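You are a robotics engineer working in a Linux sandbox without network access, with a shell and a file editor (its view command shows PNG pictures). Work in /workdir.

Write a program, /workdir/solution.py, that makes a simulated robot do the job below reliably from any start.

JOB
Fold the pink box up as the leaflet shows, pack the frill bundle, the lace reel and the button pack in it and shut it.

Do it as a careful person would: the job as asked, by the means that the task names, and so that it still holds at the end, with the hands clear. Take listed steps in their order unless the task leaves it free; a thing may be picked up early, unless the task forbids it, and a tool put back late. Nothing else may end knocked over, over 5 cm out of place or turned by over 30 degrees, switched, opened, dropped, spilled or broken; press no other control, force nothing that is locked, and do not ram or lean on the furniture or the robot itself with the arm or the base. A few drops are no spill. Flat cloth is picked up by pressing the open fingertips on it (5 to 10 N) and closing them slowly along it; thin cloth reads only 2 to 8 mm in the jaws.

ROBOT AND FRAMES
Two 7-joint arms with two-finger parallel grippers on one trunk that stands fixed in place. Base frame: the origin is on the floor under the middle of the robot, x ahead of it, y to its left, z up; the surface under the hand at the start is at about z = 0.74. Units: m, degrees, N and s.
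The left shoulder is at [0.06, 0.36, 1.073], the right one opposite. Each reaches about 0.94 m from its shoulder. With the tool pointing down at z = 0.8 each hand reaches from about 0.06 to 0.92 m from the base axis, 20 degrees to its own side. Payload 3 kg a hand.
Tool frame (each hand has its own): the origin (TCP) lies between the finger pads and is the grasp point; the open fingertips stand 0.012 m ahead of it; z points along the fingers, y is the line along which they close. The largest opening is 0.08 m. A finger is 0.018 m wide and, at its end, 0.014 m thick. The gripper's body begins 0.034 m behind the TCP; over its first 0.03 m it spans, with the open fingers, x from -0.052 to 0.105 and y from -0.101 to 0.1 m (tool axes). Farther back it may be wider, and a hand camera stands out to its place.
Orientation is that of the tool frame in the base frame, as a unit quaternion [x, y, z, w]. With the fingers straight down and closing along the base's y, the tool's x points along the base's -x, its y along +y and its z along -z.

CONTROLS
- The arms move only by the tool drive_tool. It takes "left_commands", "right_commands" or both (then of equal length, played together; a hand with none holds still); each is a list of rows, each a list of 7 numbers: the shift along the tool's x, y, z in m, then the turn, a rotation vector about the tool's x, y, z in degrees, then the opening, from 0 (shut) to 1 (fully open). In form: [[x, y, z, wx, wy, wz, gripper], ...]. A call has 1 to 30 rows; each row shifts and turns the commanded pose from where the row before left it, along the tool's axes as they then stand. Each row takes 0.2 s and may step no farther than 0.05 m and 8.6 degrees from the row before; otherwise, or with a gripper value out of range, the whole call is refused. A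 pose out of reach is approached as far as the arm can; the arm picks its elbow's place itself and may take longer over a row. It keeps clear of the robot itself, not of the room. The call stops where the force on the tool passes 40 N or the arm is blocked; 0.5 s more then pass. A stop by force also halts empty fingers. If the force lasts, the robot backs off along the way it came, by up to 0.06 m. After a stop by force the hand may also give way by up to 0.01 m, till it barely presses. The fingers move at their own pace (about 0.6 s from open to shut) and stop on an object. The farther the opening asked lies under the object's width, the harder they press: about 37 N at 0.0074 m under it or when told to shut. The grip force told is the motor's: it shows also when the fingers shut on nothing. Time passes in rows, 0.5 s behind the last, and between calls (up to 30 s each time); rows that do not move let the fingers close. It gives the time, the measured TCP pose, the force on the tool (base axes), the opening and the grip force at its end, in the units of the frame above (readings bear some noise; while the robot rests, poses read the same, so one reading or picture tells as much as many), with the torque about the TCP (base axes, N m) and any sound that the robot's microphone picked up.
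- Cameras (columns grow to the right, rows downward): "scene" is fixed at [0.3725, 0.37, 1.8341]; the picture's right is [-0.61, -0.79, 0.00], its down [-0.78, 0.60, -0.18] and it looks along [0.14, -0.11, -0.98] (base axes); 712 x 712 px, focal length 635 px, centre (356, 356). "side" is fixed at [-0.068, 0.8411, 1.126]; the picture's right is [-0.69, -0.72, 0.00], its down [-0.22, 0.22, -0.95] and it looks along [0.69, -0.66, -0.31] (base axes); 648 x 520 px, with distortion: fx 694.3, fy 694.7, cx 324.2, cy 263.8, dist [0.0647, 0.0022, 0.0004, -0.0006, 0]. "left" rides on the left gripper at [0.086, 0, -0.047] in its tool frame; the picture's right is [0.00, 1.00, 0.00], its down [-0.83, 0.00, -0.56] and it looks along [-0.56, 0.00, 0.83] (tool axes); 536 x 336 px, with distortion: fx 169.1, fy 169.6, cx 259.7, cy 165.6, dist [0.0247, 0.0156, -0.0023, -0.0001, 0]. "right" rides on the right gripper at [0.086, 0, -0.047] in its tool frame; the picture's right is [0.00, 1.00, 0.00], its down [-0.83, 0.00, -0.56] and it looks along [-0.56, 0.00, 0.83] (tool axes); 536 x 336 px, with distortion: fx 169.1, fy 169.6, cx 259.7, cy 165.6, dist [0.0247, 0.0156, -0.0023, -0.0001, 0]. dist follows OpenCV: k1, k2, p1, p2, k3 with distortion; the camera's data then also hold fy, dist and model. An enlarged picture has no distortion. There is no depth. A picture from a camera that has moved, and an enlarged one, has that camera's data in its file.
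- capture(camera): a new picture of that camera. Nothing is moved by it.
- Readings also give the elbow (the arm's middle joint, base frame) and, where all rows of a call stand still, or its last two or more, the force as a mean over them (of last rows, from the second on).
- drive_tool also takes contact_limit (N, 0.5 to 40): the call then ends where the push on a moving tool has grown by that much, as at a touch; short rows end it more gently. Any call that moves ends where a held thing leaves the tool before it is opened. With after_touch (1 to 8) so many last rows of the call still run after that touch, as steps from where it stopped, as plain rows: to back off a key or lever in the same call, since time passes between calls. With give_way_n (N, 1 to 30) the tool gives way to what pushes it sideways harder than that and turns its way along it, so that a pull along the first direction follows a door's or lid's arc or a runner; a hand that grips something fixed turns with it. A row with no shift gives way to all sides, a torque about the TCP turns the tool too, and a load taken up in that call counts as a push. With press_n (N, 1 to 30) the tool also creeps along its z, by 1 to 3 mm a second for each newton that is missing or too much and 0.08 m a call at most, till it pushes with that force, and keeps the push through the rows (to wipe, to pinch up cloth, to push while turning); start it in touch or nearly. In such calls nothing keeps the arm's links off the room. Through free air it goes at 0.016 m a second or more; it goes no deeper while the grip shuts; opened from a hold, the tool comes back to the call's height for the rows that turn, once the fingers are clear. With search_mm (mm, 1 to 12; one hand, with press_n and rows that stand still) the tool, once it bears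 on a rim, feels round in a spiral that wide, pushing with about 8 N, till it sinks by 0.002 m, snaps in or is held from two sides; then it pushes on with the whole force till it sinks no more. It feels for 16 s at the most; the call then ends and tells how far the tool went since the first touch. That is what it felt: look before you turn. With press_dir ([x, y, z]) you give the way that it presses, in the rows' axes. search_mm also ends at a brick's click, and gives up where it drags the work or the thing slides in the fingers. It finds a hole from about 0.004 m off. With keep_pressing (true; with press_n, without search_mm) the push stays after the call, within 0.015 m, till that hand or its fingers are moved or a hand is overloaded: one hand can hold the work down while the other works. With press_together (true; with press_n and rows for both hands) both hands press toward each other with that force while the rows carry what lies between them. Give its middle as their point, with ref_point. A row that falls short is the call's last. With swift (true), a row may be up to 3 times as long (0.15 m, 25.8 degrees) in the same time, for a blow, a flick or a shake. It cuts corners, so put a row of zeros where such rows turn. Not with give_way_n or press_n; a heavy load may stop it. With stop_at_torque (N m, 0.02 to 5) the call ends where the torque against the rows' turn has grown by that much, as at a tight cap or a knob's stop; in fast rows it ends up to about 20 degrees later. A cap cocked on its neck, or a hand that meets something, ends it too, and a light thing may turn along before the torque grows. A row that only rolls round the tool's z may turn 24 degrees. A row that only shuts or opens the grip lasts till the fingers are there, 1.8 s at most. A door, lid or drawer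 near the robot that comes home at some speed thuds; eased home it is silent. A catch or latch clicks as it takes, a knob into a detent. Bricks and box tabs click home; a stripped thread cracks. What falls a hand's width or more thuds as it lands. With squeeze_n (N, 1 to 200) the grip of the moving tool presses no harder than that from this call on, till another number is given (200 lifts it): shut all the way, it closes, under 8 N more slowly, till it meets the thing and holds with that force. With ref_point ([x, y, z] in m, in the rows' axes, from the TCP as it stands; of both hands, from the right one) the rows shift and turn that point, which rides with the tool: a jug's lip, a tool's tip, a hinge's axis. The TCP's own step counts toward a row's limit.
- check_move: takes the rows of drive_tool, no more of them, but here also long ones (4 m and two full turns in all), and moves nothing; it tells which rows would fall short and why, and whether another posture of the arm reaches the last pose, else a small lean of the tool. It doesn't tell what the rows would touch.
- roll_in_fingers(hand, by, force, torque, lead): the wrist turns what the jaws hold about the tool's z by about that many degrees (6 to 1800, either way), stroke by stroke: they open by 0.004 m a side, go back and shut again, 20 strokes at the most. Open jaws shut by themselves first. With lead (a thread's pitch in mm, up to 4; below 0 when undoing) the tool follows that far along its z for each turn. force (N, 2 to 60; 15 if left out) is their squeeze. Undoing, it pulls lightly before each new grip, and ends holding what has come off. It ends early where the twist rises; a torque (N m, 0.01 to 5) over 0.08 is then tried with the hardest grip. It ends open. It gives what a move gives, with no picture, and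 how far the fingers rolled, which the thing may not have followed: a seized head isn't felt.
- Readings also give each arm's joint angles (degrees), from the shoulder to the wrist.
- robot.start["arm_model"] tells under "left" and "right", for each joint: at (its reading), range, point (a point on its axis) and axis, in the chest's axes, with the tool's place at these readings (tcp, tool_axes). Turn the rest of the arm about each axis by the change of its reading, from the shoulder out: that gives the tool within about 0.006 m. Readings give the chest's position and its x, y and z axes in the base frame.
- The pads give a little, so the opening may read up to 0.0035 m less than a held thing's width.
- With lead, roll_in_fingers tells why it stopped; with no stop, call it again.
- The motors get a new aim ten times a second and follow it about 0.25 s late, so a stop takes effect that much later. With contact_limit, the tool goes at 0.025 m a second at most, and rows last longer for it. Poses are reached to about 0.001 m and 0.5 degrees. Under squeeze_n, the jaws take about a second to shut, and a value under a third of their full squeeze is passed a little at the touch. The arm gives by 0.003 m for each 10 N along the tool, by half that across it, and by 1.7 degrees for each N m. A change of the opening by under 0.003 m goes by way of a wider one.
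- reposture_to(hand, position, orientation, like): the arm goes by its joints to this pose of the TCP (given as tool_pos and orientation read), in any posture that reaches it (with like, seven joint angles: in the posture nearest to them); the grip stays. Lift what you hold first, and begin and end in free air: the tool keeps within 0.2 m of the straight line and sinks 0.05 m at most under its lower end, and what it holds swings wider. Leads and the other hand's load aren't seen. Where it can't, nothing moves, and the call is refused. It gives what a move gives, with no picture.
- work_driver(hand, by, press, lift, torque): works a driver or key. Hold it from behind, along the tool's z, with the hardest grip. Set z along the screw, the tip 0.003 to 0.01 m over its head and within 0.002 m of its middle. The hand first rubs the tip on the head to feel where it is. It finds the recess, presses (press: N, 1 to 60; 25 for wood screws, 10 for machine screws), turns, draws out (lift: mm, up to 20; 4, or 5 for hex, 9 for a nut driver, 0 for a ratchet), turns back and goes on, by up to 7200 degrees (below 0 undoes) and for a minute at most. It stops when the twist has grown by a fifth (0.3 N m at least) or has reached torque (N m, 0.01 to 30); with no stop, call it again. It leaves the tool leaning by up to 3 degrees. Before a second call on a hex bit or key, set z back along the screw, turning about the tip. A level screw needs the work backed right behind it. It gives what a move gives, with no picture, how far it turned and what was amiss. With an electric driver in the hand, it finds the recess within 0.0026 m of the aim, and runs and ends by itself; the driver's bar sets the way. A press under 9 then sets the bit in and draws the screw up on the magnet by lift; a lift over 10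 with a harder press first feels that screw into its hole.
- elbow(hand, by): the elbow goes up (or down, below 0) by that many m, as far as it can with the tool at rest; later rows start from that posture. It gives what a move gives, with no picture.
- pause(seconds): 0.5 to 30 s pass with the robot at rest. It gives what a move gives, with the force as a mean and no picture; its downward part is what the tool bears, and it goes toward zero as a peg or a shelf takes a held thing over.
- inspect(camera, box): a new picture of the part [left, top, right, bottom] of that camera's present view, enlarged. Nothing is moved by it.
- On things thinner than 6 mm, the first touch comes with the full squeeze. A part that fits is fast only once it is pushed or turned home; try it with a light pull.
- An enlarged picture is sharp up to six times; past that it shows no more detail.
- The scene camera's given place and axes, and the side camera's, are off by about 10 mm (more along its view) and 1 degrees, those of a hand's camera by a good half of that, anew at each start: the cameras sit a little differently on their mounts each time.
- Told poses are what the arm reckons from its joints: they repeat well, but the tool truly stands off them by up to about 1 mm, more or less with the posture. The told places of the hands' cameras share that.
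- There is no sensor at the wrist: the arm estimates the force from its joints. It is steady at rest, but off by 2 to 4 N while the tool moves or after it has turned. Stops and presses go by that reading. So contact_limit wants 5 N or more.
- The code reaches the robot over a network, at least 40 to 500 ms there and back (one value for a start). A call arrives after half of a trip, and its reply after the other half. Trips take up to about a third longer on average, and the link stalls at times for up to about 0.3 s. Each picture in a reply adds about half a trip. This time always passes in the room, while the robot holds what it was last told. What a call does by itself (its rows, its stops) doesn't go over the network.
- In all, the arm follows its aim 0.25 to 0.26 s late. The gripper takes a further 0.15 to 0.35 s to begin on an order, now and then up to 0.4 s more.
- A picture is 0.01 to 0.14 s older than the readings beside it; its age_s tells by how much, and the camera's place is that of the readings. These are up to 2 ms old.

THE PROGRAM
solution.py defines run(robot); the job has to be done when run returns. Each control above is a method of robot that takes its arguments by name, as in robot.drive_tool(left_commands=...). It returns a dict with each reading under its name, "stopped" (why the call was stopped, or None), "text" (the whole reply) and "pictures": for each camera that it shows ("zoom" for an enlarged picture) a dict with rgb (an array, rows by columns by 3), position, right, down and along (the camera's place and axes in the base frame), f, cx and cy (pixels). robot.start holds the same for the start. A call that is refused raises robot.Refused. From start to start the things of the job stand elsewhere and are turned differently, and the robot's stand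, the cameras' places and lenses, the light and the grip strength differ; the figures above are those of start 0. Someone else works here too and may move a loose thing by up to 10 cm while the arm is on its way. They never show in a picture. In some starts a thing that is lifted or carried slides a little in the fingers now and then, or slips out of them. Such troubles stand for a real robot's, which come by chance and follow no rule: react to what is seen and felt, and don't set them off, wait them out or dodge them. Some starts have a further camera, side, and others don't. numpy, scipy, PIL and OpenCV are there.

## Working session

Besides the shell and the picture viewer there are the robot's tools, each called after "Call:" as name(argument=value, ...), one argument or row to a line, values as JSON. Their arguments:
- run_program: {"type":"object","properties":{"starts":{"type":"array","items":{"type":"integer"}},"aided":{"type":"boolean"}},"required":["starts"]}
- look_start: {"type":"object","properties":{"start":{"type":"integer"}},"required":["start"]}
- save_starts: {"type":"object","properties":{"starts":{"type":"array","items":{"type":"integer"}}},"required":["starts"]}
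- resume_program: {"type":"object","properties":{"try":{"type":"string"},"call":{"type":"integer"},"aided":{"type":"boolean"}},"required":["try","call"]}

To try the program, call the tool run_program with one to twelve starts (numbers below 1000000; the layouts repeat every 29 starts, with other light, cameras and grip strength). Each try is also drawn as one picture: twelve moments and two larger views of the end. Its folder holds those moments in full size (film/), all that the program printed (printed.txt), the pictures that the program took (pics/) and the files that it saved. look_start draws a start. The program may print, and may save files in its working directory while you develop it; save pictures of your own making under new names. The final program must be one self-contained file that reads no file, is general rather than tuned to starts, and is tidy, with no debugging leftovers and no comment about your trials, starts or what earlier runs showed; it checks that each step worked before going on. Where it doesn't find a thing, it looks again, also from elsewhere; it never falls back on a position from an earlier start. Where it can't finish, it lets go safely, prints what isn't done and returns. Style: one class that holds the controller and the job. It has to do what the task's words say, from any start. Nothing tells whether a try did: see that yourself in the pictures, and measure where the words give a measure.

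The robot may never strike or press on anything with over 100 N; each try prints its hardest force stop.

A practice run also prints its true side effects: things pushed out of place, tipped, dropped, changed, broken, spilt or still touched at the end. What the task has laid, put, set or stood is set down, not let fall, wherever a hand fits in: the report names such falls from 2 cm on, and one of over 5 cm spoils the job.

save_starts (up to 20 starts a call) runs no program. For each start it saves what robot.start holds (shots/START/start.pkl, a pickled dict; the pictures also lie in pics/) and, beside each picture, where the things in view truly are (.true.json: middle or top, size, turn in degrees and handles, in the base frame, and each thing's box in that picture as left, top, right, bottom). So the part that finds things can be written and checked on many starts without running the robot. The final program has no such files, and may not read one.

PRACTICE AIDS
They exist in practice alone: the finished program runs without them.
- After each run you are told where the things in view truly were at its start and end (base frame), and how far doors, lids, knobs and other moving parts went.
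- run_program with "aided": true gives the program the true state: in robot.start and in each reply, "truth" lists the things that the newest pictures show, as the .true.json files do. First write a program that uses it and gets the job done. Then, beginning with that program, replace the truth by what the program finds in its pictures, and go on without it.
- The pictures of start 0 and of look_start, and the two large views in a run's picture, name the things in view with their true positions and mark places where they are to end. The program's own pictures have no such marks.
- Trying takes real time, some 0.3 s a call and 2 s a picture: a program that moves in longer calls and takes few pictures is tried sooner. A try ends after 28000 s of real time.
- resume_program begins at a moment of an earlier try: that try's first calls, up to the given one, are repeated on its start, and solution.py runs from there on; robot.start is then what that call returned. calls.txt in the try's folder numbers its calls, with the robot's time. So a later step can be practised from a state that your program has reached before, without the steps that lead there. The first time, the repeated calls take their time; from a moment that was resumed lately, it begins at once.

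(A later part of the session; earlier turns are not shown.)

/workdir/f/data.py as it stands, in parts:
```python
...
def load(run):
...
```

```bash
cd /workdir/f; cat g_lid.py d_survey.py e_items.py
```

```text
    # ---------------------------------------------------------------- back wall, flap and wings

    def fold_back_and_flap(self):
        """Tips the box to pinch the lid's flap, raises the back wall by it, and then bends the flap over."""
        def at(back, lid, angle, gap=None, away=14):
            y, z = on_lid(back, lid, 153) + away * heading(angle)
            return self.pose((30, y, z), -vec(0, *heading(angle)), gap=gap)

        def tipped(pose, part=1):
            return self.pitched(pose, 10 * part, (0, -83, 0))

        first, lid, flap = map(self.angle, ('back wall', 'lid', 'flap'))
        if flap > 50:
            return
        self.grip_side(FRONT, FAR, -48, 26)
        if first + lid > 18:
            slope = max(first + lid + flap, 35)
            self.move(LID, at(first, lid, slope, 72, 90))
            self.move(LID, at(first, lid, slope), step=15)
            self.grip(LID, 1, 6)
        else:
            hold, parts = self.on_side(FRONT, FAR, 90, 36, -48, 26), np.linspace(0, 1, 6)[1:]
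            self.move(FRONT, tipped(hold), swing=3)
            self.move(LID, tipped(at(18, 0, 45, 72, 90)), tipped(at(first - 4.5, lid, 35 + flap, 72, 60)))
            self.move(LID, tipped(at(first - 4.5, lid, 35 + flap)), step=15)
            self.grip(LID, 1, 6)
            self.move_both([tipped(hold, 1 - part) for part in parts],
                           [tipped(at(first + (25 - first) * part - 4.5, 5 * part, 55 + (flap - 20) * (1 - part)), 1 - part) for part in parts])
        self.move(LID, *(at(back, min(back / 4, 10), 42 + 0.7 * back) for back in np.linspace(max(first, 25), 84, 13)), slack=40)
        self.wait(3)
        self.move(LID, *(at(back, back / 10, 100) for back in np.linspace(76, 0, 13)))
        self.move(LID, at(0, 0, 104), at(0, 0, 108))
        self.wait(6)
        self.move(LID, *(at(back, 0, angle) for back, angle in zip(np.linspace(0, 12, 6), np.linspace(100, 76, 6))))
        self.move(LID, self.shifted(LID, gap=30), still=3)
        self.move(LID, at(12, 0, 76, away=110))
        self.let_go(FRONT)
        self.expect({'back wall': 11, 'lid': 3, 'flap': 60})
        self.look('back wall', 'lid', 'flap')
        if self.angle('flap') < 35:
            raise RuntimeError('the flap did not stay folded')

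    def raise_back_wall(self):
        """Stands back wall and lid up again by pushing under the lid's end; the two creases share the bend."""
        def at(back, clear=0, rise=0):
            lid = 0.6 * back + 3
            crease, lean = on_lid(back, lid, 0), np.interp(back + lid, (10, 30, 60, 105), (24, 40, 40, 22))
            lap = np.interp(back + lid, (3, 11, 35, 60), (-10, 0, 10, 22))
            return self.behind(crease + leading_corner(back + lid, lean, 153, lap) + (clear, rise), lean, 0, FINGER)

        first = np.clip(0.7 * self.angle('back wall') + 0.5 * self.angle('lid') - 2, 0, 40)
        self.grip_side(FRONT, FAR, -48, 30)
        self.move(LID, at(first, 80, 70), at(first, 35), step=30)
        self.move(LID, at(first, 3), step=8)
        self.move(LID, *map(at, np.linspace(first + 2, 66, 20)), slack=40)
        self.wait(6)
        self.move(LID, *map(at, np.linspace(60, 25, 8)), at(18, 20), at(18, 70))
        self.move(LID, *self.aloft(LID))
        self.let_go(FRONT)
        self.expect({'back wall': 27, 'lid': 15})
        self.look('back wall', 'lid', 'flap')
        if self.angle('back wall') + self.angle('lid') < 28:
            raise RuntimeError('the back wall did not stay up')

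    def behind(self, corner, lean, gap, offset, x=-10):
        """Fingers that lean back over the lid, their middle that far behind a corner given as (Y, Z)."""
        return self.pose((x, *corner + offset * heading(-lean)), vec(0, -sin(lean), -cos(lean)), gap=gap)

    # ---------------------------------------------------------------- packing

    def in_box(self, x, y, angle):
        """The base frame's x, y and yaw of a place in the box."""
        along = self.axes @ vec(*heading(angle), 0)
        return vec(*(self.origin + self.axes @ vec(x, y, 0))[:2], np.degrees(np.arctan2(along[1], along[0])))

    def is_packed(self, name):
        """True if the item was last seen in the box, clear of where the wings and the flap come down."""
        room = [self.in_box(x, y, 0)[:2] for x, y in mirrored([(97, -68), (97, 82)])]
        return not (self.item_cells(name) & ~self.footprint(room, np.zeros(3))).any()

    def pack(self, name):
        """Carries an item low to the box's side, finds the box once more, and sets the item down in it."""
        try:
            arm = self.pick(name)
        except RuntimeError:
            if self.held or not self.is_packed(name):
                raise
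            self.withdraw()
            self.look()
            return
        if self.lean.any():
            self.set_aside(arm, name, self.work_zone())
            return self.pack(name)
        goal, source = self.in_box(*PACKED[name]), self.items[name][:2]
        camera, distance = self.easy_heading(arm, goal[2]), np.linalg.norm(source - goal[:2])
        self.move(-arm, *self.lookout(-arm))
        if distance > 240:
            self.move(arm, self.hover(goal[:2] + (source - goal[:2]) * 240 / distance, camera, 42), step=25, swing=6)
        if not self.find_box([self.take(self.hand[-arm])], ()):
            raise RuntimeError('the box is not where it was')
        goal = self.in_box(*PACKED[name])
        camera += wrap(goal[2] - camera, 180)
        self.move(arm, *self.lifted(arm, 80), self.hover(goal, camera, 80), step=25, swing=6)
        self.set_down(arm, name, goal, camera, 2 * HALF_CARD)
        found = self.find_item(name, [self.take(self.hand[arm])], self.spots_around(goal, 35, 7))
        self.look()
        if found is None:
            raise RuntimeError(f'the {name} is not seen in the box')
        self.items[name] = found
        if not self.is_packed(name):
            raise RuntimeError(f'the {name} lies in the way of the lid')

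    # ---------------------------------------------------------------- shutting

    def before(self, y, z):
        """Open fingers that lean back over the front wall, their upper corners at (Y, Z)."""
        return self.pose((0, *vec(y, z) - HALF_PAD * heading(35)), vec(0, sin(35), -cos(35)), -EY, 70)

    def lower_lid(self):
        """Brings the lid down over the box, with the jaws astride the corner of lid and flap."""
        def astride(back, lid, out=0, away=0):
            gap = np.interp(back + lid, (94, 110), (78, 50))
            return self.behind(on_lid(back, lid, 125 + away, HALF_CARD + out), min(58, 150 - back - lid), gap, -gap / 2)

        back, lid = self.angle('back wall'), self.angle('lid')
        if back + lid < 110:
            self.move(FRONT, self.before(-100, 140), self.before(-66, 75), step=30)
            self.move(FRONT, self.before(-66, 60), step=2)
        self.move(LID, astride(back, lid, 10, 60))
        self.move(LID, astride(back, lid, 10), step=15)
        backs = np.linspace(back, 90, 13)
        self.move(LID, *map(astride, backs, np.maximum(lid, np.interp(backs, (50, 70, 86, 90), (0, 7, 15, 22)))), step=15)
        self.move(FRONT, self.shifted(FRONT, (0, 0, 12)), self.before(-230, 130), step=35)
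        self.move(LID, *(astride(90, angle) for angle in np.linspace(max(lid, 26), 68, 11)), step=12)

    def tuck_flap(self):
        """One hand walks back on the lid and steers it by its rear corner; the other guides the flap in behind the front wall."""
        def lid(along, slope=22):
            return on_lid(90, 90 - slope, along, HALF_CARD)

        def astride(slope):
            rear = vec(83.3, 42)
            spans = [lid(along, slope) - rear for along in np.arange(40, 80, 0.2)]
            span = min(spans, key=lambda each: abs(np.linalg.norm(each) - 68))
            return self.behind(rear + (8, 0), np.degrees(np.arctan2(span[1], -span[0])), 68, -34)

        self.move(LID, self.behind(lid(125), 22, 50, -25), self.behind(lid(111), 40, 50, -39), step=10, swing=6)
        self.move(LID, self.behind(lid(60), 40, 50, -39), step=10)
        self.move(LID, self.behind(lid(60), 22, 50, -39), self.behind(lid(138), 18, 50, 39), step=10, swing=4)
        self.move(LID, self.behind(lid(74), 18, 68, 48), astride(21), step=10, swing=4)
        self.move(FRONT, self.before(-133, 102), step=20)
        self.move(FRONT, *map(self.before, (-103, -91, -81, -69), (102, 95, 86, 80)), step=5)
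        self.move_both(list(map(self.before, (-69, -70, -70, -71, -72), (76, 72, 69, 69, 69))),
                       list(map(astride, (19, 17, 15, 13, 11))))
        self.move(FRONT, self.before(-88, 72), self.before(-113, 110), step=15)
        self.move(LID, *map(astride, (8, 5, 2, 0)))

    def shut(self):
        if self.angle('back wall') + self.angle('lid') < 160:
            self.lower_lid()
            self.tuck_flap()
        self.move(FRONT, self.before(-48, 100), self.before(-48, 85), step=15)
        self.move(FRONT, self.before(-48, 65), step=3)
        self.wait(8)
        self.move(LID, self.shifted(LID, (0, 5, 3)), self.shifted(LID, (0, 20, 60)), step=10)
        self.move(FRONT, self.before(-48, 80), self.before(-103, 150), step=15)
        self.wait(5)
        self.expect({'back wall': 88, 'lid': 92, 'flap': 88})
        self.look('back wall', 'lid')
        if self.angle('back wall') + self.angle('lid') < 174:
            raise RuntimeError('the lid did not stay shut')

    # ---------------------------------------------------------------- the table

    def aloft(self, arm, x=420, y=450):
        """The path to a pose high over the arm's own side of the table."""
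        return self.lifted(arm, 230) + [tool_pose(vec(x, y * self.side_of(arm), TABLE + 290), -EZ - EX / 4, -EX, 80)]

    def overview(self, *place):
        self.move_pair(lambda arm: self.aloft(arm, *place), still=3)
        return [self.take(hand) for hand in HANDS]

    def side_of(self, arm):
        return 1 if self.hand[arm] == 'left' else -1

    def locate_blank(self):
        """Finds the flat blank and which end its lid is at. Returns the views taken."""
        spots = MAP[20:-20:5, 60:-60:5, :2].reshape(-1, 2)
        views = self.overview() + [self.take('scene')]
        rough, _ = self.search(BOX, np.zeros_like(self.box), views, spots, range(0, 360, 12))
        middle = rough[:2] + 70 * heading(rough[2] + 90)
        for back, apart, height, outward in ((40, 190, 230, 0), (0, 170, 200, 90)):
            self.move_pair(lambda arm: [self.hover((np.clip(middle[0], 470, 600) - back, middle[1] + apart * self.side_of(arm)),
                                                   180 - outward * self.side_of(arm), height)], still=3)
            views += [self.take(hand) for hand in HANDS]
        fits = []
        for yaw in (rough[2], rough[2] + 180):
            near = self.spots_around(middle - 70 * heading(yaw + 90), 42, 7)
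            state, _ = self.search(BOX, rough, views[3:], near, yaw + np.arange(-12, 13, 3))
            fits.append(self.fit(BOX, state, FLAT_SPREAD, views[3:], reaches=(14, 10, 7, 5)))
        self.box, _ = self.fit(BOX, max(fits, key=lambda found: found[1])[0], FLAT_SPREAD, views[3:], HANDS)
        self.hand = dict(zip(ARMS, HANDS if cos(self.box[2]) < 0 else HANDS[::-1]))
        self.set_frame(self.box[:3])
        return views

    def survey(self):
        """Finds the flat blank, and from several views of it how the cameras truly sit. Returns the high views."""
        for mount in self.mounts.values():
            mount[:] = 0
        views = self.locate_blank()
        close = views[3:]
        if self.borne_out(BOX, self.box, close) < 0.6:
            raise RuntimeError('the flat box was not found')
        for reach, height, outward in ((210, 70, 90), (200, 110, -55)):
            self.move_pair(lambda arm: [self.hover(self.origin + self.axes @ vec(0, 70 + arm * reach, 0),
                                                   180 - outward * self.side_of(arm), height)], still=3)
            close += [self.take(hand) for hand in HANDS]
        self.box, _ = self.fit(BOX, self.box, FLAT_SPREAD, close, HANDS, (9, 6, 4, 3, 3, 3))
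        if min(self.borne_out(BOX, self.box, [view]) for view in close) < 0.5:
            raise RuntimeError('the views of the flat box disagree')
        self.fit(BOX, self.box, FLAT_SPREAD / 1e4, views[2:3], ['scene'], (25, 18, 12, 9, 6, 4, 3))
        self.set_frame(self.box[:3])
        return views

    def footprint(self, outline, place, margin=0):
        """The cells of the table's map that an outline at (x, y, yaw) covers."""
        corners = vec(*outline) @ turn(EZ * place[2])[:2, :2].T + place[:2]
        cells = np.zeros(MAP.shape[:2], np.uint8)
        cv2.fillPoly(cells, [np.round((corners - MAP[0, 0, :2])[:, ::-1] / CELL).astype(np.int32)], 1)
        return self.clearance(cells > 0) <= margin

    @staticmethod
    def clearance(blocked):
        return np.minimum(cv2.distanceTransform((~blocked).astype(np.uint8), cv2.DIST_L2, 5), 1000) * CELL

    def item_cells(self, name, margin=0):
        return self.footprint(RING if name == 'lace reel' else oblong(*ITEMS[name]), self.items[name], margin)

    def seek(self, name, views=()):
        """Finds an item anywhere on the table: in the views if it shows there, else from one place after another."""
        spots = MAP[::2, ::2][self.table[::2, ::2], :2]
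        found = self.find_item(name, views, spots) if views else None
        for place in ((420, 450), (480, 170), (540, 400), (400, 200)):
            if found is None:
                found = self.find_item(name, self.overview(*place), spots)
        if found is None:
            raise RuntimeError(f'the {name} was not found')
        self.items[name] = found

    def seek_items(self, views):
        for name in ITEMS:
            self.seek(name, views)

    def from_above(self, view):
        pixels = self.project(view, MAP)
        return np.log([self.sample(view['rgb'][..., channel], pixels) for channel in range(3)])

    def map_table(self, views):
        """Finds the table by the tape along its edge, the items on it, and the cells where nothing else lies."""
        tape, bare = np.zeros((2, *MAP.shape[:2]), bool)
        for view in views:
            red, green, blue = colour = self.from_above(view)
            sharp = self.steepness(view, MAP) > 0.59
            even = np.hypot(*np.gradient(green)) < 0.035
            tape |= sharp & (green - blue > 0.35) & (np.abs(red - green) < 0.2) & (green > -0.4)
            bare |= ndimage.binary_opening(sharp & even & (np.ptp(colour, axis=0) < 0.16) & (green > -0.6), np.ones((5, 5)))
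        row = tape.sum(axis=1).argmax()
        if tape[row].sum() * CELL < 400:
            raise RuntimeError("the table's edge was not made out")
        ends = np.percentile(MAP[row, tape[row], 1], (1, 99))
        self.edge = MAP[row, 0, 0] - 20
        self.table = (MAP[..., 0] > self.edge + 20) & (MAP[..., 1] > ends[0] - 110) & (MAP[..., 1] < ends[1] + 110)
        self.seek_items([view for view in views if view['camera'] in HANDS])
        bare |= np.any([self.footprint(panel[3], self.box, 15) for panel in PANELS.values()], axis=0)
        bare |= np.any([self.item_cells(name, 12) for name in ITEMS], axis=0) | (MAP[..., 0] < self.edge + 45)
        parts, _ = ndimage.label(bare & self.table)
        self.bare = ndimage.binary_closing(parts == np.bincount(parts[parts > 0]).argmax(), iterations=2)

    # ---------------------------------------------------------------- carrying the items

    @staticmethod
    def hover(place, camera, height, gap=None, lean=(0, 0)):
        """Fingertips over a place on the table, the hand camera toward a heading; they lean that way and across it."""
        level = lean[0] * heading(camera) + lean[1] * heading(camera + 90)
        return tool_pose(vec(place[0], place[1], TABLE + height), vec(*np.radians(level), -1), vec(*heading(camera), 0), gap)

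    def arm_for(self, name):
        return FRONT if self.items[name][1] * self.side_of(FRONT) > 0 else LID

    def easy_heading(self, arm, camera):
        """Of a heading for the hand camera and its opposite, the one that suits the arm's wrist."""
        easy = 170 if self.hand[arm] == 'left' else 220
        return easy + wrap(camera - easy, 180)

    def others(self, name):
        return np.any([self.item_cells(other) for other in ITEMS if other != name], axis=0)

    def grasp_heading(self, name):
        """Where the hand camera is to point so that the jaws close across the item with room for the fingers."""
        place, (length, width) = self.items[name], ITEMS[name]
        if length != width:
            return self.easy_heading(self.arm_for(name), place[2])
        room = np.minimum(self.clearance(self.others(name)), self.clearance(~self.bare & self.table) + 5)
        fingers = oblong(2 * HALF_PAD, 110)
        return max((self.easy_heading(self.arm_for(name), camera) for camera in (180, 210, 150, 240, 120, 270)),
                   key=lambda camera: room[self.footprint(fingers, (*place[:2], camera))].min(initial=15))

    def grasp_lean(self, name, camera):
        """How the fingers have to lean for an item that is very near the shoulder or very far from it."""
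        inward = vec(*SHOULDER) * (1, self.side_of(self.arm_for(name))) - self.items[name][:2]
        distance = np.linalg.norm(inward)
        lean = np.interp(distance, (240, NEAREST - 1, NEAREST, FARTHEST, FARTHEST + 1, 810), (25, 5, 0, 0, -5, -20))
        return np.clip(lean * vec(heading(camera), heading(camera + 90)) @ inward / distance, (-25, -8), (25, 8))

    def close_in(self, name):
        """Brings the open fingers just over an item, looking again on the way down, and follows it if it moves."""
        height = 130
        for _ in range(12):
            arm, place, camera = self.arm_for(name), self.items[name], self.grasp_heading(name)
            pose = self.hover(place, camera, height, 80, self.grasp_lean(name, camera))
            self.move(arm, *self.lifted(arm, height), pose, still=3, step=40, slack=40)
            found = self.find_item(name, [self.take(self.hand[arm])], self.spots_around(place, height, 7))
            if found is None and height == 130:
                self.seek(name)
                continue
            steady = found is not None and np.linalg.norm(found[:2] - place[:2]) < (20 if height == 130 else 8)
            if found is not None:
                self.items[name] = found
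            if steady and height < 130 and arm == self.arm_for(name):
                return arm
            height = 62 if steady and arm == self.arm_for(name) else 130
        raise RuntimeError(f'the {name} does not lie where it is seen')

    def pick(self, name):
        """Takes an item in the nearer hand and lifts it a little; returns the arm."""
        arm, width = self.close_in(name), ITEMS[name][1]
        place, camera = self.items[name], self.grasp_heading(name)
        self.lean = self.grasp_lean(name, camera)
        self.move(arm, self.shifted(arm, gap=min(80, width + 26)), self.holding(place, camera, 60))
        self.move(arm, self.holding(place, camera, GRASP_HEIGHT), contact_limit=8)
        if self.tip(arm)[2] > GRASP_HEIGHT + 5:
            raise RuntimeError(f'a finger came down on the {name}')
        self.grip(arm, width - 14, width + 5, squeeze_n=25)
        self.held = arm, name, place, camera
        self.move(arm, self.holding(place, camera, 42), step=15, slack=15)
        self.check_hold(arm, name)
        return arm

    def holding(self, place, camera, height):
        """The hand over a place, leaning as it did for its last grasp."""
        return self.hover(place, camera, height, lean=self.lean)

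    def check_hold(self, arm, name):
        if self.gap(arm) < ITEMS[name][1] - 16:
            raise RuntimeError(f'the {name} slipped from the fingers')

    def set_down(self, arm, name, place, camera, floor=0):
        """Lowers the held item till it rests on a floor that high, and lets go of it."""
        self.check_hold(arm, name)
        self.move(arm, self.holding(place, camera, floor + GRASP_HEIGHT - 1), contact_limit=8)
        if self.tip(arm)[2] > floor + GRASP_HEIGHT + 11:
            raise RuntimeError(f'the {name} met something as it was lowered')
        self.items[name], self.held = vec(place[0], place[1], camera), None
        self.move(arm, self.shifted(arm, gap=self.gap(arm) + 9), still=3, squeeze_n=200)
        self.move(arm, self.holding(place, camera, 130), step=15, still=3, slack=40)

    def put_back(self):
        """Sets an item that is still in the fingers down where it was taken from."""
        arm, name, place, camera = self.held
        self.check_hold(arm, name)
        height = max(self.tip(arm)[2], 42 if self.tip(arm)[2] < 50 else 80)
        self.move(arm, *self.lifted(arm, height), self.holding(place, camera, height), step=25, swing=6)
        self.set_down(arm, name, place, camera)

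    def free_spot(self, name, zone):
        """The x, y and yaw, outside the zone and on the item's side, that is near and has the most room."""
        side, (length, width) = np.sign(self.items[name][1]), ITEMS[name]
        others = self.others(name)
        reach = np.linalg.norm(MAP[..., :2] - (SHOULDER[0], side * SHOULDER[1]), axis=2)
        best = np.inf, None
        for yaw, order in ((0, 1), (90, -1)):
            def lack(blocked, wanted, fingers=0):
                size = np.round(vec(length, width + 2 * fingers)[::order] / CELL).astype(int)
                return np.maximum(wanted - ndimage.minimum_filter(self.clearance(blocked), size), 0)

            cost = (np.linalg.norm(MAP[..., :2] - self.items[name][:2], axis=2) + 20 * lack(zone, 20) + 300 * lack(zone, 5)
                    + 8 * lack(others, 50) + 1000 * lack(others, 5, 25) + 1000 * lack(~self.bare, 10, 25)
                    + 3 * lack(~self.bare, 60) + 4 * np.maximum(np.abs(reach - 500) - 130, 0)
                    + 1e5 * ((MAP[..., 1] * side < 0) | (reach < NEAREST + 20) | (reach > FARTHEST - 20)))
            if cost.min() < best[0]:
                best = cost.min(), vec(*MAP.reshape(-1, 3)[cost.argmin(), :2], yaw)
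        return best[1]

    def set_aside(self, arm, name, zone):
        """Sets the held item down outside the zone."""
        spot = self.free_spot(name, zone)
        camera = self.easy_heading(arm, spot[2])
        self.move(arm, self.holding(spot, camera, 42), step=25, swing=6)
        self.set_down(arm, name, spot, camera)
```

```bash
cd /workdir/f; cat c_vision.py
```

```text
    # ---------------------------------------------------------------- pictures

    def take(self, camera):
        picture = self.robot.capture(camera=camera)['pictures'][camera]
        view = {'camera': camera, 'position': vec(*picture['position']) * 1000,
                'axes': vec(picture['right'], picture['down'], picture['along']),
                'focal': vec(picture['f'], picture.get('fy', picture['f'])),
                'centre': vec(picture['cx'], picture['cy']) - 0.5, 'dist': picture.get('dist', [0] * 5)}
        rgb = cv2.GaussianBlur(picture['rgb'].astype(np.float32), (0, 0), 0.7) + 1
        if camera not in self.white:
            self.white[camera] = self.table_colour(view, rgb)
        view['rgb'] = rgb / self.white[camera]
        if camera in HANDS:
            view['rgb'][self.own_fingers(view, rgb.shape[:2])] = np.nan
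        return view

    def table_colour(self, view, rgb):
        spots = self.project(view, MAP[::2, ::2]).reshape(-1, 2)
        colours = np.column_stack([self.sample(rgb[..., channel], spots) for channel in range(3)])
        colours = colours[np.isfinite(colours[:, 0])]
        grey = colours[np.ptp(colours, axis=1) < 0.2 * colours.max(axis=1)]
        return np.median(grey[grey[:, 1] >= np.median(grey[:, 1]) * 0.8], axis=0).astype(np.float32)

    def own_fingers(self, view, size):
        """The part of a hand camera's picture that the gripper itself fills."""
        position, axes = self.measured(view['camera'])
        half = self.reading[view['camera'] + '_finger_gap'] * 500
        parts = [[(x * wide, side * (half + y), z) for x in (-1, 1) for wide, y, z in
                  ((12, -4, 15), (12, 18, 15), (14, 31, -20), (14, 31, -36), (14, -4, -36))] for side in (-1, 1)]
        parts.append([(x, y, -31) for x in (-30, 30) for y in (-75, 75)] + [(0, y, -60) for y in (-75, 75)])
        mask = np.zeros(size, np.uint8)
        for corners in parts:
            pixels = self.project(view, position + vec(*corners) @ axes.T)
            cv2.fillConvexPoly(mask, cv2.convexHull(pixels.astype(np.int32)), 1)
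        return ndimage.binary_dilation(mask, iterations=7)

    def project(self, view, points, mount=None):
        """Pixels of base-frame points; mount is the camera's shift and turn from where it is said to be."""
        mount = self.mounts[view['camera']] if mount is None else mount
        local = ((points - view['position']) @ view['axes'].T - mount[:3]) @ turn(mount[3:])
        x, y = np.moveaxis(np.clip(local[..., :2] / np.maximum(local[..., 2:], 1), -2.5, 2.5), -1, 0)
        k1, k2, p1, p2, k3 = view['dist']
        r2 = x * x + y * y
        scale = 1 + r2 * (k1 + r2 * (k2 + r2 * k3)) + 2 * (p1 * y + p2 * x)
        return np.stack([x * scale + p2 * r2, y * scale + p1 * r2], axis=-1) * view['focal'] + view['centre']

    @staticmethod
    def sample(image, pixels):
        return ndimage.map_coordinates(image, [pixels[..., 1], pixels[..., 0]], order=1, cval=np.nan)

    @staticmethod
    def likeness(view, thing):
        """From 0 to 1, how much each pixel has the thing's colour; NaN where the gripper hides the view."""
        if thing not in view:
            red, green, blue = np.moveaxis(view['rgb'], -1, 0)
            total = red + green + blue
            if thing == BOX:
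                pink = (red - 2 * green + blue) / total / 0.14
                value = np.minimum(pink, 5 - 2 * pink)
            elif thing == 'lace reel':
                value = (np.minimum(red, green) - blue) / total / 0.11 - 0.2
            elif thing == 'button pack':
                value = (np.minimum(green, blue) - red) / total / 0.2
                value = np.maximum(value, ndimage.binary_fill_holes(value > 0.7))
            else:
                bright, height = np.nan_to_num(total, nan=3), view['position'][2] - TABLE
                size, darkest_shade = int(max(5, 1300 / height)) | 1, np.interp(height, (120, 300), (0.5, 0.66))
                ground, dots = ndimage.grey_opening(bright, size), ndimage.grey_closing(bright, size)
                around = ndimage.uniform_filter(ndimage.grey_closing(ground, 111), 31)
                tint = np.maximum(red - blue, blue - red - 0.06 * total).clip(0) / total
                value = np.minimum((darkest_shade - (2 * ground - dots) / around) / 0.25, 1.2) - 14 * tint
            view[thing] = np.clip(value, 0, 1)
        return view[thing]

    # ---------------------------------------------------------------- finding things

    def frames(self, thing, state):
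        """Axes and origin of each plate of a thing whose state is x, y, yaw and its creases' angles."""
        axes = turn(EZ * state[2]) @ self.handedness()
        if thing != BOX:
            return axes[None], vec(state[0], state[1], TABLE)[None]
        placed = {'base': (axes, vec(state[0], state[1], TABLE + HALF_CARD))}
        for name, bend in zip(CREASES, turn(CREASE_AXES * state[3:, None])):
            parent, crease = PANELS[name][0], vec(*PANELS[name][1], 0)
            axes, origin = placed[parent]
            placed[name] = axes @ bend, origin + axes @ (crease - bend @ crease)
        return tuple(np.array(part) for part in zip(*placed.values()))

    def rims(self, thing, state, view):
        """Points along the edges of the thing's coloured faces: in their plates' axes, and the plate of each."""
        if thing != BOX:
            loops = [np.insert(spaced(rim, 4), 2, height, axis=1) for height, rim in ITEM_RIMS[thing].items()]
            plates = [0] * len(loops)
        else:
            axes, origins = self.frames(thing, state)
            facing = np.sign(np.sum((view['position'] - origins) * axes[:, :, 2], axis=1))
            loops = [np.insert(rim, 2, face * depth, axis=1)
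                     for rim, face in zip(PANEL_RIMS, facing) for depth in (0, HALF_CARD)]
            plates = np.arange(len(loops)) // 2
        tangents = np.vstack([np.roll(loop, -1, axis=0) - loop for loop in loops])
        return np.vstack(loops) + tangents / 2, tangents, np.repeat(plates, [len(loop) for loop in loops])

    def placed(self, thing, state, points, plates):
        axes, origins = self.frames(thing, state)
        return np.einsum('nij,nj->ni', axes[plates], points) + origins[plates]

    def silhouette(self, thing, state, view):
        """The thing's mask in a view, three times enlarged."""
        points, tangents, plates = self.rims(thing, state, view)
        pixels = self.project(view, self.placed(thing, state, points - tangents / 2, plates))
        mask = np.zeros(np.multiply(view['rgb'].shape[:2], 3), np.uint8)
        for plate in np.unique(plates):
            hull = cv2.convexHull(np.round((pixels[plates == plate] * 3 + 1) * 8).astype(np.int32))
            cv2.fillConvexPoly(mask, hull, 1, shift=3)
        return mask

    def contour(self, thing, state, view, reach):
        """Points of the thing's outline in a view, their outward normals, and where the picture has that edge."""
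        points, tangents, plates = self.rims(thing, state, view)
        pixels = self.project(view, self.placed(thing, state, points, plates))
        ahead = self.project(view, self.placed(thing, state, points + tangents / 2, plates)) - pixels
        length = np.linalg.norm(ahead, axis=1)
        normals = ahead[:, ::-1] * (1, -1) / (length[:, None] + 1e-9)
        across = pixels[:, None] + normals[:, None] * vec(-2.5, -0.8, 0.8, 2.5)[:, None]
        covered = ndimage.map_coordinates(self.silhouette(thing, state, view), (across * 3 + 1).T[::-1], order=0, cval=1).T
        outward = (covered == (1, 1, 0, 0)).all(axis=1) * 1 - (covered == (0, 0, 1, 1)).all(axis=1)
        normals *= outward[:, None]
        offsets = np.arange(-reach - 1.5, reach + 1.6, 0.5)
        profile = self.sample(self.likeness(view, thing), pixels[:, None] + normals[:, None] * offsets[:, None])
        keep = (outward != 0) & (length > 0.2) & np.isfinite(profile).all(axis=1)
        drop, offsets = (profile[keep, :-6] - profile[keep, 6:]), offsets[3:-3]
        best = np.argmax(drop * (1 - 0.4 * (offsets / reach) ** 2), axis=1)
        weight = np.maximum(drop - 0.6 * drop[np.arange(len(drop)), best, None], 0)
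        weight *= np.abs(offsets - offsets[best, None]) < 2.1
        shift = np.where(drop[np.arange(len(drop)), best] > 0.3, weight @ offsets / (weight.sum(axis=1) + 1e-9), np.nan)
        return points[keep], plates[keep], normals[keep], pixels[keep] + normals[keep] * shift[:, None], shift

    def fit(self, thing, state, spread, views, cameras=(), reaches=(9, 6, 4, 3, 3)):
        """Fits a state, known to about spread, to the thing's outline; the named cameras' mounts are fitted too.

        Returns the state and the share of the outline that the pictures bear out.
        """
        size = len(state)
        prior = np.concatenate([state, *(self.mounts[camera] for camera in cameras)])
        spread = np.concatenate([spread, *(MOUNT_SPREAD * (1 if camera in HANDS else 2) for camera in cameras)])
        values = prior.copy()

        def misfit(values, matches):
            mounts = dict(zip(cameras, values[size:].reshape(-1, 6)))
            axes, origins = self.frames(thing, values[:size])
            parts = []
            for view, (points, plates, normals, seen) in zip(views, matches):
                world = np.einsum('nij,nj->ni', axes[plates], points) + origins[plates]
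                parts.append(np.sum((self.project(view, world, mounts.get(view['camera'])) - seen) * normals, axis=1))
            return np.concatenate(parts)

        for reach in reaches:
            contours = [self.contour(thing, values[:size], view, reach) for view in views]
            matches = [[part[np.isfinite(found[-1])] for part in found[:-1]] for found in contours]
            for _ in range(2):
                errors = misfit(values, matches)
                slopes = np.column_stack([misfit(values + step, matches) - errors for step in np.diag(spread / 100)]) * 100
                weights = 1 / (1 + (errors / (reach / 3)) ** 2) ** 2 / (reach / 3) ** 2
                change = np.linalg.solve(slopes.T * weights @ slopes + np.eye(len(values)),
                                         (prior - values) / spread - slopes.T * weights @ errors)
                values = values + change * spread
            self.mounts.update(zip(cameras, values[size:].reshape(-1, 6)))
        return values[:size], self.borne_out(thing, values[:size], views)

    def borne_out(self, thing, state, views):
        shifts = np.concatenate([self.contour(thing, state, view, 4)[-1] for view in views])
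        return np.sum(np.abs(shifts) < 2) / max(len(shifts), 30)

    def search(self, thing, state, views, spots, yaws):
        """The spot and yaw at which the thing's colour is on it and not around it, and how well (up to 1)."""
        home = np.concatenate([(0, 0, 0), state[3:]])
        if thing == BOX:
            points, _, plates = self.rims(thing, state, views[0])
            rim = self.placed(thing, home, points, plates)
            middles = np.array([rim[plates == plate].mean(axis=0) for plate in np.unique(plates)])
            inside = (rim + 0.3 * (middles[plates] - rim))[::23]
            hull = rim[cv2.convexHull(rim[:, :2].astype(np.float32), returnPoints=False)[:, 0]]
            outside = np.insert(spaced(hull[:, :2] + 25 * np.sign(hull[:, :2]), 60), 2, TABLE, axis=1)
        else:
            rim = spaced(ITEM_RIMS[thing][ITEM_HEIGHT], 25)[::2 if thing == 'lace reel' else 1]
            inside = np.insert(rim * (1 - 8 / np.ptp(rim, axis=0)), 2, TABLE + ITEM_HEIGHT, axis=1)
            outside = np.insert(rim * (1 + 30 / np.ptp(rim, axis=0)), 2, TABLE + ITEM_HEIGHT / 2, axis=1)
            if thing == 'lace reel':
                outside = np.vstack([outside[::3], inside * (0.4, 0.4, 1)])
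        best = state, -np.inf
        for yaw in yaws:
            world = np.vstack([inside, outside]) @ turn(EZ * yaw).T + np.insert(spots, 2, 0, axis=1)[:, None]
            total, count = 0, 0.1
            for view in views:
                seen = self.sample(self.likeness(view, thing), self.project(view, world))
                on, around = seen[:, :len(inside)], seen[:, len(inside):]
                known = np.isfinite(on).mean(axis=1) * np.isfinite(around).mean(axis=1)
                known *= self.steepness(view, world[:, 0]) ** 3
                inner, square, outer = (np.nansum(part, axis=1) / (np.isfinite(part).sum(axis=1) + 1e-6)
                                        for part in (on, on ** 2, around))
                patchy = np.sqrt(np.abs(square - inner ** 2))
                total, count = total + known * (inner - outer - patchy / 2), count + known
            scores = total / count
            if scores.max() > best[1]:
                best = np.concatenate([spots[scores.argmax()], [yaw], state[3:]]), scores.max()
        return best

    @staticmethod
    def steepness(view, points):
        return (view['position'][2] - points[..., 2]) / np.linalg.norm(view['position'] - points, axis=-1)

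    @staticmethod
    def spots_around(place, reach, spacing):
        offsets = np.arange(-reach, reach + 1, spacing)
        return np.stack(np.meshgrid(place[0] + offsets, place[1] + offsets), axis=-1).reshape(-1, 2)

    def find_item(self, name, views, spots):
        """The item's x, y and yaw if it shows at one of the spots, else None."""
        yaws = [0] if name == 'lace reel' else range(0, 180, 20)
        state, _ = self.search(name, np.zeros(3), views, spots, yaws)
        yaws = [0] if name == 'lace reel' else state[2] + np.arange(-16, 17, 4)
        state, score = self.search(name, state, views, self.spots_around(state, 12, 2), yaws)
        self.score = score
        if score < 0.3:
            return None
        fits = [self.fit(name, state + (*along * heading(state[2]), 0), vec(3, 3, 4), views, reaches=(5, 4, 3))
                for along in (0, -7, 7, -14, 14)]
        return max(fits, key=lambda found: found[1])[0]

    def overlap(self, state, views):
        """The pink pixels within the box's silhouette, less the others."""
        return sum(np.nansum((2 * self.likeness(view, BOX) - 1) * self.silhouette(BOX, state, view)[1::3, 1::3])
                   for view in views)

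    def find_box(self, views, loose):
        """Fits the box to the views, trying out the loose creases' angles; True if the pictures bear it out."""
        spread = np.concatenate([(10, 10, 4), [10 if name in loose else 3 for name in CREASES]])
        fits = [self.fit(BOX, self.box, spread, views)]
        if fits[0][1] < 0.8:
            state, _ = self.search(BOX, self.box, views, self.spots_around(self.box, 126, 7),
                                   self.box[2] + np.arange(-30, 31, 3))
            fits.append(self.fit(BOX, state, spread, views, reaches=(12, 9, 6, 4, 3)))
        state = max(fits, key=lambda found: found[1])[0]
        for name in loose:
            index = 3 + CREASES.index(name)
            trials = [np.where(np.arange(len(state)) == index, angle, state) for angle in (state[index], *range(0, 111, 10))]
            gains = vec(*(self.overlap(trial, views) for trial in trials))
            gains[0] += 60
            state = trials[gains.argmax()]
        fits.append(self.fit(BOX, state, spread, views, reaches=(6, 4, 3)))
        state, share = max(fits, key=lambda found: found[1])
        self.share = share
        if share > 0.6:
            self.box = state
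            self.set_frame(state[:3])
        return share > 0.6

    def angle(self, crease):
        return self.box[3 + CREASES.index(crease)]

    def expect(self, angles):
        for crease, angle in angles.items():
            self.box[3 + CREASES.index(crease)] = angle

    def lookout(self, arm, near=0, rise=0):
        """The path to where a hand's camera has the box in view from the arm's own side."""
        if abs(self.axes[0, 1]) > 0.7:
            pose = self.pose((arm * 280, -20 - near, 190 + rise), camera=arm * EX, gap=80)
        elif arm == LID and self.angle('back wall') > 15:
            pose = self.pose((near, 330, 230 + rise), camera=EY, gap=80)
        else:
            pose = self.pose((near, 35 + arm * 225, 200 + rise), camera=arm * EY, gap=80)
        return self.lifted(arm, 130) + [pose]

    def look(self, *loose):
        """Lifts the hands and puts the box frame on the box as it now stands; loose creases may have any angle."""
        for near, rise in ((0, 0), (-50, 60), (50, 110)):
            self.move_pair(lambda arm: self.lookout(arm, near, rise), still=3)
            self.raise_elbows()
            views = [self.take(hand) for hand in HANDS]
            if self.find_box(views, loose):
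                return views
            loose = CREASES
        raise RuntimeError('the box was not made out')
```

Call:
resume_program(
  try="093_start49",
  call=186,
  aided=true,
)

```text
start 49: the program ran to its end; ended at 399 s after 28 calls; force stops 0; side effects: none; picture: runs/100_start49/film.png
truly, at the start (base frame, m): pink box middle [0.426, 0.131, 0.741], turned -160.0 degrees; frill bundle middle [0.494, 0.364, 0.75], turned 103.0 degrees; pink box inside top [0.427, 0.129, 0.743], turned -160.0 degrees; lace reel middle [0.596, -0.277, 0.75], turned -36.0 degrees; button pack middle [0.466, -0.29, 0.75], turned 88.0 degrees; pink box left front ear middle [0.509, 0.276, 0.741], turned to -0.0 degrees (shut 90.0, open 0.0); pink box left side middle [0.546, 0.175, 0.741], turned to 0.0 degrees (shut 90.0, open 0.0); box leaflet middle [0.744, 0.097, 0.873], turned -86.0 degrees; pink box lid flap middle [0.533, -0.16, 0.741], turned to 0.0 degrees (shut 90.0, open 0.0); pink box front wall middle [0.389, 0.232, 0.741], turned to -0.0 degrees (shut 90.0, open 0.0); pink box wall top middle [0.378, 0.26, 0.741], turned to -0.0 degrees (shut 90.0, open 0.0); pink box left back ear middle [0.583, 0.074, 0.741], turned to 0.0 degrees (shut 90.0, open 0.0); pink box inner wall middle [0.368, 0.288, 0.741], turned to -0.0 degrees (shut 90.0, open 0.0); pink box lid middle [0.499, -0.068, 0.741], turned to 0.0 degrees (shut 90.0, open 0.0); pink box right lid wing middle [0.39, -0.111, 0.741], turned to 0.0 degrees (shut 90.0, open 0.0); pink scarf middle [0.695, 0.508, 0.758], its own corners [[0.734, 0.484, 0.741], [0.795, 0.59, 0.741], [0.6, 0.602, 0.741], [0.565, 0.441, 0.741]], 37% lying open
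truly, at the end (base frame, m): pink box middle [0.43, 0.033, 0.742], turned -178.0 degrees; frill bundle middle [0.44, 0.465, 0.75], turned 89.0 degrees; pink box inside top [0.43, 0.031, 0.743], turned -178.0 degrees; lace reel middle [0.45, -0.4, 0.75], turned -156.0 degrees; button pack middle [0.41, -0.49, 0.75], turned 0.0 degrees; pink box inner wall middle [0.424, 0.2, 0.743], turned to 1.1 degrees (shut 90.0, open 0.0); pink box lid flap middle [0.442, -0.277, 0.742], turned to 0.3 degrees (shut 90.0, open 0.0); pink box lid middle [0.438, -0.178, 0.741], turned to 0.0 degrees (shut 90.0, open 0.0); pink box wall top middle [0.425, 0.171, 0.742], turned to 1.0 degrees (shut 90.0, open 0.0); pink box left front ear middle [0.501, 0.117, 0.77], turned to 83.8 degrees (shut 90.0, open 0.0); pink box right front ear middle [0.353, 0.112, 0.77], turned to 82.7 degrees (shut 90.0, open 0.0); pink box front wall middle [0.426, 0.141, 0.742], turned to 0.0 degrees (shut 90.0, open 0.0); pink box left lid wing middle [0.556, -0.177, 0.742], turned to 0.2 degrees (shut 90.0, open 0.0); pink box right lid wing middle [0.321, -0.186, 0.742], turned to 0.0 degrees (shut 90.0, open 0.0); pink box back wall middle [0.434, -0.075, 0.742], turned to -0.0 degrees (shut 90.0, open 0.0); pink box left back ear middle [0.508, -0.047, 0.77], turned to 81.2 degrees (shut 90.0, open 0.0)
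truly, parts that move: pink box left front ear turns from 90 (shut) to 0 (open) degrees: -0 at the start, -27.9 to 146.1 on the way, 83.8 at the end; pink box left side turns from 90 (shut) to 0 (open) degrees: 0 at the start, -0.1 to 146.8 on the way, 86.1 at the end; pink box lid flap turns from 90 (shut) to 0 (open) degrees: 0 at the start, -0.1 to 0.3 on the way, 0.3 at the end; pink box front wall turns from 90 (shut) to 0 (open) degrees: -0 at the start, -0 to 2.1 on the way, 0 at the end; pink box wall top turns from 90 (shut) to 0 (open) degrees: -0 at the start, -0 to 1.9 on the way, 1 at the end; pink box left back ear turns from 90 (shut) to 0 (open) degrees: 0 at the start, -27.9 to 140.6 on the way, 81.2 at the end; pink box inner wall turns from 90 (shut) to 0 (open) degrees: -0 at the start, -0 to 1.7 on the way, 1.1 at the end; pink box lid turns from 90 (shut) to 0 (open) degrees: 0 at the start, -0.1 to 1.9 on the way, 0 at the end
-148] [28, 22, 22, 148, 37, 3, -82]
  8: F(102,-55,37) F(-2,-2,-2) g2.7 L(73,109,103) F(-6,-7,-4) g0.0 eNb=83 |0,-2 y-0 t0 [16, 18, 33, 149, 107, 4, -148] [15, 3, 30, 157, 38, 14, -84]
  9: F(102,-55,37) F(-2,-1,-1) g29.8 L(73,109,103) F(-5,-7,-4) g0.0 sN=85 |0,-2 y0 t0 [16, 18, 33, 149, 107, 4, -148] [15, 3, 30, 157, 38, 14, -84]
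  10: F(102,-55,112) F(-2,-1,-1) g29.8 L(73,109,103) F(-6,-7,-5) g0.0  |0,-2 y0 t0 [12, -3, 39, 160, 75, 15, -109] [15, 3, 30, 157, 38, 14, -84]
  11: F(0,-190,200) F(0,0,1) g80.0 L(0,260,199) F(-5,-7,-2) g79.8  |0,-2 y0 t0 [-14, -19, 37, 155, 18, 42, -80] [-1, -15, 21, 154, 8, 40, -79]
  elbow [  30.9  301.  1392.9   54.9 -331.1 1397.8] [  40.9  328.1 1396.9   54.9 -331.1 1397.8] False False
  look 1.00 e[-0.3 -1.3  0. ] eNb=84/83 
9;   15: F(100,-160,130) F(0,-1,-2) g0.0 L(1,260,199) F(-5,-6,-1) g79.8  |-0,-1 y-0 t0 [10, -18, 29, 170, 19, 27, -67] [-1, -15, 21, 154, 8, 40, -79]
  16: F(100,-160,130) F(0,-1,-1) g0.0 L(106,56,70) F(-4,-7,-4) g43.8  |-0,-1 y-0 t0 [10, -18, 29, 170, 19, 27, -67] [24, 14, 34, 149, 89, 3, -126]
  17: F(100,-160,130) F(-1,-2,-1) g0.0 L(103,56,36) F(-4,-6,-3) g43.8  |-0,-1 y-0 t0 [10, -18, 29, 170, 19, 27, -67] [20, 23, 35, 145, 93, 1, -134]
  18: F(100,-160,130) F(-1,-2,-1) g0.0 L(102,56,37) F(-4,-5,-3) g2.7 sN=90 |2,-2 y-0 t0 [10, -18, 29, 170, 19, 27, -67] [20, 23, 35, 144, 94, 1, -134]
  19: F(131,-111,35) F(0,-2,-2) g0.0 L(102,56,37) F(-4,-7,-3) g2.7  |2,-2 y-0 t0 [-18, 28, 66, 163, 72, -17, -117] [20, 23, 35, 144, 93, 1, -134]
  20: F(64,-56,35) F(-1,-2,-2) g0.0 L(102,56,37) F(-4,-7,-4) g2.7 eNf=144 |2,-2 y-0 t0 [7, 20, 34, 156, 25, -2, -74] [20, 23, 35, 144, 94, 1, -134]
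  22: F(72,-109,104) F(-2,-2,1) g0.0 L(102,56,37) F(-5,-6,-3) g2.7 eNf=83 |2,-2 y-0 t0 [-82, 7, 117, 166, 24, 10, -76] [20, 23, 35, 144, 93, 1, -134]
  23: F(72,-109,105) F(-2,-2,0) g0.0 L(102,56,37) F(-5,-7,-3) g29.8 sN=86 |2,-2 y-0 t0 [-81, 7, 117, 166, 24, 10, -76] [20, 23, 35, 144, 94, 1, -134]
  24: F(72,-109,105) F(-1,0,-2) g0.0 L(102,55,111) F(-5,-8,-4) g29.8  |2,-2 y-0 t0 [-82, 7, 117, 166, 24, 10, -76] [22, 4, 33, 154, 65, 12, -101]
  25: F(0,-190,200) F(-2,-1,-1) g79.7 L(0,260,200) F(-4,-7,-2) g79.8  |2,-2 y-0 t0 [-122, 20, 140, 155, -19, 42, -53] [-2, -15, 22, 154, 8, 40, -79]
  elbow [  78.9  430.  1391.    55.  -330.  1398. ] [  65.9  398.1 1396.9   55.  -330.  1398. ] False False
  look 1.00 e[-0.4 -1.6  0.3] eNf=85/83 
t 398.7 calls 28 bench [np.float64(435.0), np.float64(435.0), np.float64(435.0)]  |-0,-2 y-0 t0
```

```bash
cd /workdir; cat runs/100_start49/printed.txt | head -12; echo ----; cat runs/093_start49/printed.txt | head -40; echo; sed -n '186,206p' runs/093_start49/calls.txt | cut -c1-200; python3 - <<'P'
import pickle
s=pickle.load(open('/workdir/shots/0/start.pkl','rb'))
for h in ('left','right'):
    for k,v in s['arm_model'][h].items(): print(h,k,v)
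P
```

```text
8;   1: F(-3,-190,200) F(-1,-1,-3) g80.0 L(101,161,129) F(-5,-7,-1) g0.0 eFf=84 eFb=81 sN=85 eNf=-8 eNb=-8 |-1,-1 y-0 t0 [-13, -18, 35, 155, 16, 41, -79] [30, -10, 11, 164, 4, 26, -56]
  2: F(106,-55,72) F(-1,-1,-1) g44.0 L(101,161,129) F(-5,-8,-1) g0.0  |-1,-1 y-0 t0 [17, 10, 36, 153, 106, 5, -143] [30, -10, 11, 164, 4, 26, -56]
  3: F(102,-56,37) F(-1,0,-0) g44.0 L(100,161,129) F(-5,-8,-1) g0.0 sF=86 |-1,-1 y-0 t0 [16, 18, 34, 149, 106, 5, -148] [30, -10, 11, 164, 4, 26, -56]
  4: F(102,-55,37) F(0,0,-0) g2.7 L(101,161,129) F(-5,-8,-1) g0.0 sN=90 |1,-2 y-0 t0 [16, 18, 33, 149, 107, 4, -148] [30, -10, 11, 164, 4, 26, -56]
  5: F(102,-55,37) F(1,0,0) g2.7 L(131,110,34) F(-5,-7,-3) g0.0  |1,-2 y-0 t0 [16, 18, 33, 149, 107, 4, -148] [48, 15, 9, 154, 88, 5, -123]
  6: F(102,-55,37) F(-1,-2,0) g2.7 L(65,56,33) F(-5,-6,-3) g0.0 eNb=144 |-1,-2 y1 t0 [16, 18, 33, 149, 107, 4, -148] [28, 22, 22, 148, 37, 3, -82]
  8: F(102,-55,37) F(-2,-2,-2) g2.7 L(73,109,103) F(-6,-7,-4) g0.0 eNb=83 |0,-2 y-0 t0 [16, 18, 33, 149, 107, 4, -148] [15, 3, 30, 157, 38, 14, -84]
  9: F(102,-55,37) F(-2,-1,-1) g29.8 L(73,109,103) F(-5,-7,-4) g0.0 sN=85 |0,-2 y0 t0 [16, 18, 33, 149, 107, 4, -148] [15, 3, 30, 157, 38, 14, -84]
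  10: F(102,-55,112) F(-2,-1,-1) g29.8 L(73,109,103) F(-6,-7,-5) g0.0  |0,-2 y0 t0 [12, -3, 39, 160, 75, 15, -109] [15, 3, 30, 157, 38, 14, -84]
  11: F(0,-190,200) F(0,0,1) g80.0 L(0,260,199) F(-5,-7,-2) g79.8  |0,-2 y0 t0 [-14, -19, 37, 155, 18, 42, -80] [-1, -15, 21, 154, 8, 40, -79]
  elbow [  30.9  301.  1392.9   54.9 -331.1 1397.8] [  40.9  328.1 1396.9   54.9 -331.1 1397.8] False False
  look 1.00 e[-0.3 -1.3  0. ] eNb=84/83 
----
0;   frill z368 0.69 e[-5.   0.6 -0.4]
1;   frill z367 0.61 e[-6.8  0.4 -3.8]
  frill z368 0.61 e[-5.2  2.1 -2. ]
  frill z368 0.63 e[-5.3  0.6 -2.6]
2; 60 65 3; 52 57 4; 5; 6; 7; 8; 9;   STOP 206: F(63,-92,34) F(0,-1,-1) g0.0 L(102,56,37) F(-5,-7,-3) g2.7 sF=86 eFf=84 eFb=81 sN=90 eNf=87 eNb=82 |0,-1 y-0 t0
    []
Trying again, as stopped in row 13 (left hand): the arm was blocked (arm near the other arm); the commanded pose is now the measured one.
  STOP 231: F(60,-83,34) F(-1,0,-0) g0.0 L(101,55,38) F(-4,-6,-2) g2.6 eNf=101 |0,-1 y0 t0
    []
Trying again, as stopped in row 14 (left hand): the arm was blocked (arm near the other arm); the commanded pose is now the measured one.
  STOP 245: F(60,-74,34) F(-1,-3,-2) g0.0 L(101,57,37) F(-5,-5,-4) g2.6 eNf=118 |-0,-0 y-0 t0
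    []
Trying again, as stopped in row 15 (right hand): the arm was blocked; the commanded pose is now the measured one.
  STOP 247: F(60,-74,34) F(0,0,-2) g16.0 L(101,56,38) F(-5,-6,-4) g18.6 sN=86 eNf=92 |1,10 y2 t0
    []
While drawing the hands back: stopped in row 1 (left hand): the arm was blocked (forearm on the other arm); the commanded pose is now the measured one
  STOP 248: F(60,-74,34) F(-1,0,-2) g16.0 L(101,56,38) F(-4,-7,-3) g18.6  |1,11 y2 t0
    []
While drawing the hands back: stopped in row 1 (left hand): the arm was blocked (forearm on the other arm); the commanded pose is now the measured one
  STOP 249: F(30,-132,165) F(0,0,-1) g80.0 L(71,119,150) F(-5,-7,-3) g79.8 eNf=62 |1,14 y3 t0
    ['right hand out of reach, approached as far as the arm can: row 5 (row 5: joint 6, 7 at its end (1 is at the shoulder); short by 0.007 m and 1.0 degree']
FAILED a pose is out of reach
   251 ['row 1 (row 1: joint 6, 7 at its end (1 is at the shoulder); short by 0.009 m and 1.0 degrees)']
   252 ['row 2 (row 2: joint 6, 7 at its end (1 is at the shoulder); short by 0.007 m and 1.0 degrees)']
t 458.7 calls 252 bench [np.float64(435.0), np.float64(435.0), np.float64(435.0)]  |1,14 y3 t0

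186 344.0 s capture
187 346.4 s drive_tool
188 348.6 s drive_tool
189 349.9 s drive_tool
190 351.6 s drive_tool
191 353.4 s drive_tool
192 358.2 s drive_tool
193 362.8 s pause
194 365.2 s drive_tool
195 366.4 s drive_tool
196 367.3 s drive_tool
197 369.5 s drive_tool
198 370.6 s elbow
199 370.7 s capture
200 370.8 s capture
201 372.4 s drive_tool
202 374.4 s drive_tool
203 375.7 s drive_tool
204 377.1 s drive_tool
205 379.9 s drive_tool
206 383.7 s drive_tool
left at [2.91, -20.35, 4.83, 152.86, 2.28, 47.47, 5.9]
left range [[-164.0, 164.0], [-99.0, 99.0], [-164.0, 164.0], [6.0, 174.0], [-164.0, 164.0], [-33.0, 179.0], [-209.0, 119.0]]
left point [[0.06, 0.36, 0.0], [0.06, 0.36, 0.0], [-0.0498, 0.3656, 0.2963], [0.0269, 0.3547, 0.3249], [0.3634, 0.3167, 0.1259], [0.3634, 0.3167, 0.1259], [0.4508, 0.3076, 0.0189]]
left axis [[0.0, 0.0, -1.0], [0.0507, 0.9987, 0.0], [0.3474, -0.0176, -0.9376], [0.1294, 0.9912, 0.0293], [-0.7328, 0.0757, 0.6762], [0.1028, 0.9947, 0.0001], [0.0004, -0.0001, 1.0]]
left slides [False, False, False, False, False, False, False]
left tcp [0.4508, 0.3076, -0.0811]
left tool_axes [[-1.0, 0.0, 0.0004], [0.0, 1.0, 0.0001], [-0.0004, 0.0001, -1.0]]
right at [30.26, -2.05, 5.25, 128.02, 0.21, 54.02, 35.46]
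right range [[-164.0, 164.0], [-99.0, 99.0], [-164.0, 164.0], [6.0, 174.0], [-164.0, 164.0], [-33.0, 179.0], [-209.0, 119.0]]
right point [[0.06, -0.36, 0.0], [0.06, -0.36, 0.0], [0.0502, -0.3657, 0.3158], [0.1173, -0.3178, 0.3187], [0.4101, -0.1096, 0.16], [0.4101, -0.1096, 0.16], [0.4819, -0.0587, 0.053]]
right axis [[0.0, 0.0, 1.0], [-0.5039, 0.8638, 0.0], [-0.0309, -0.0181, 0.9994], [-0.5807, 0.8141, -0.0033], [0.66, 0.4684, -0.5874], [-0.579, 0.8153, -0.0003], [0.0004, -0.0002, -1.0]]
right slides [False, False, False, False, False, False, False]
right tcp [0.4819, -0.0587, -0.047]
right tool_axes [[-1.0, 0.0013, -0.0004], [0.0013, 1.0, -0.0002], [0.0004, -0.0002, -1.0]]
```

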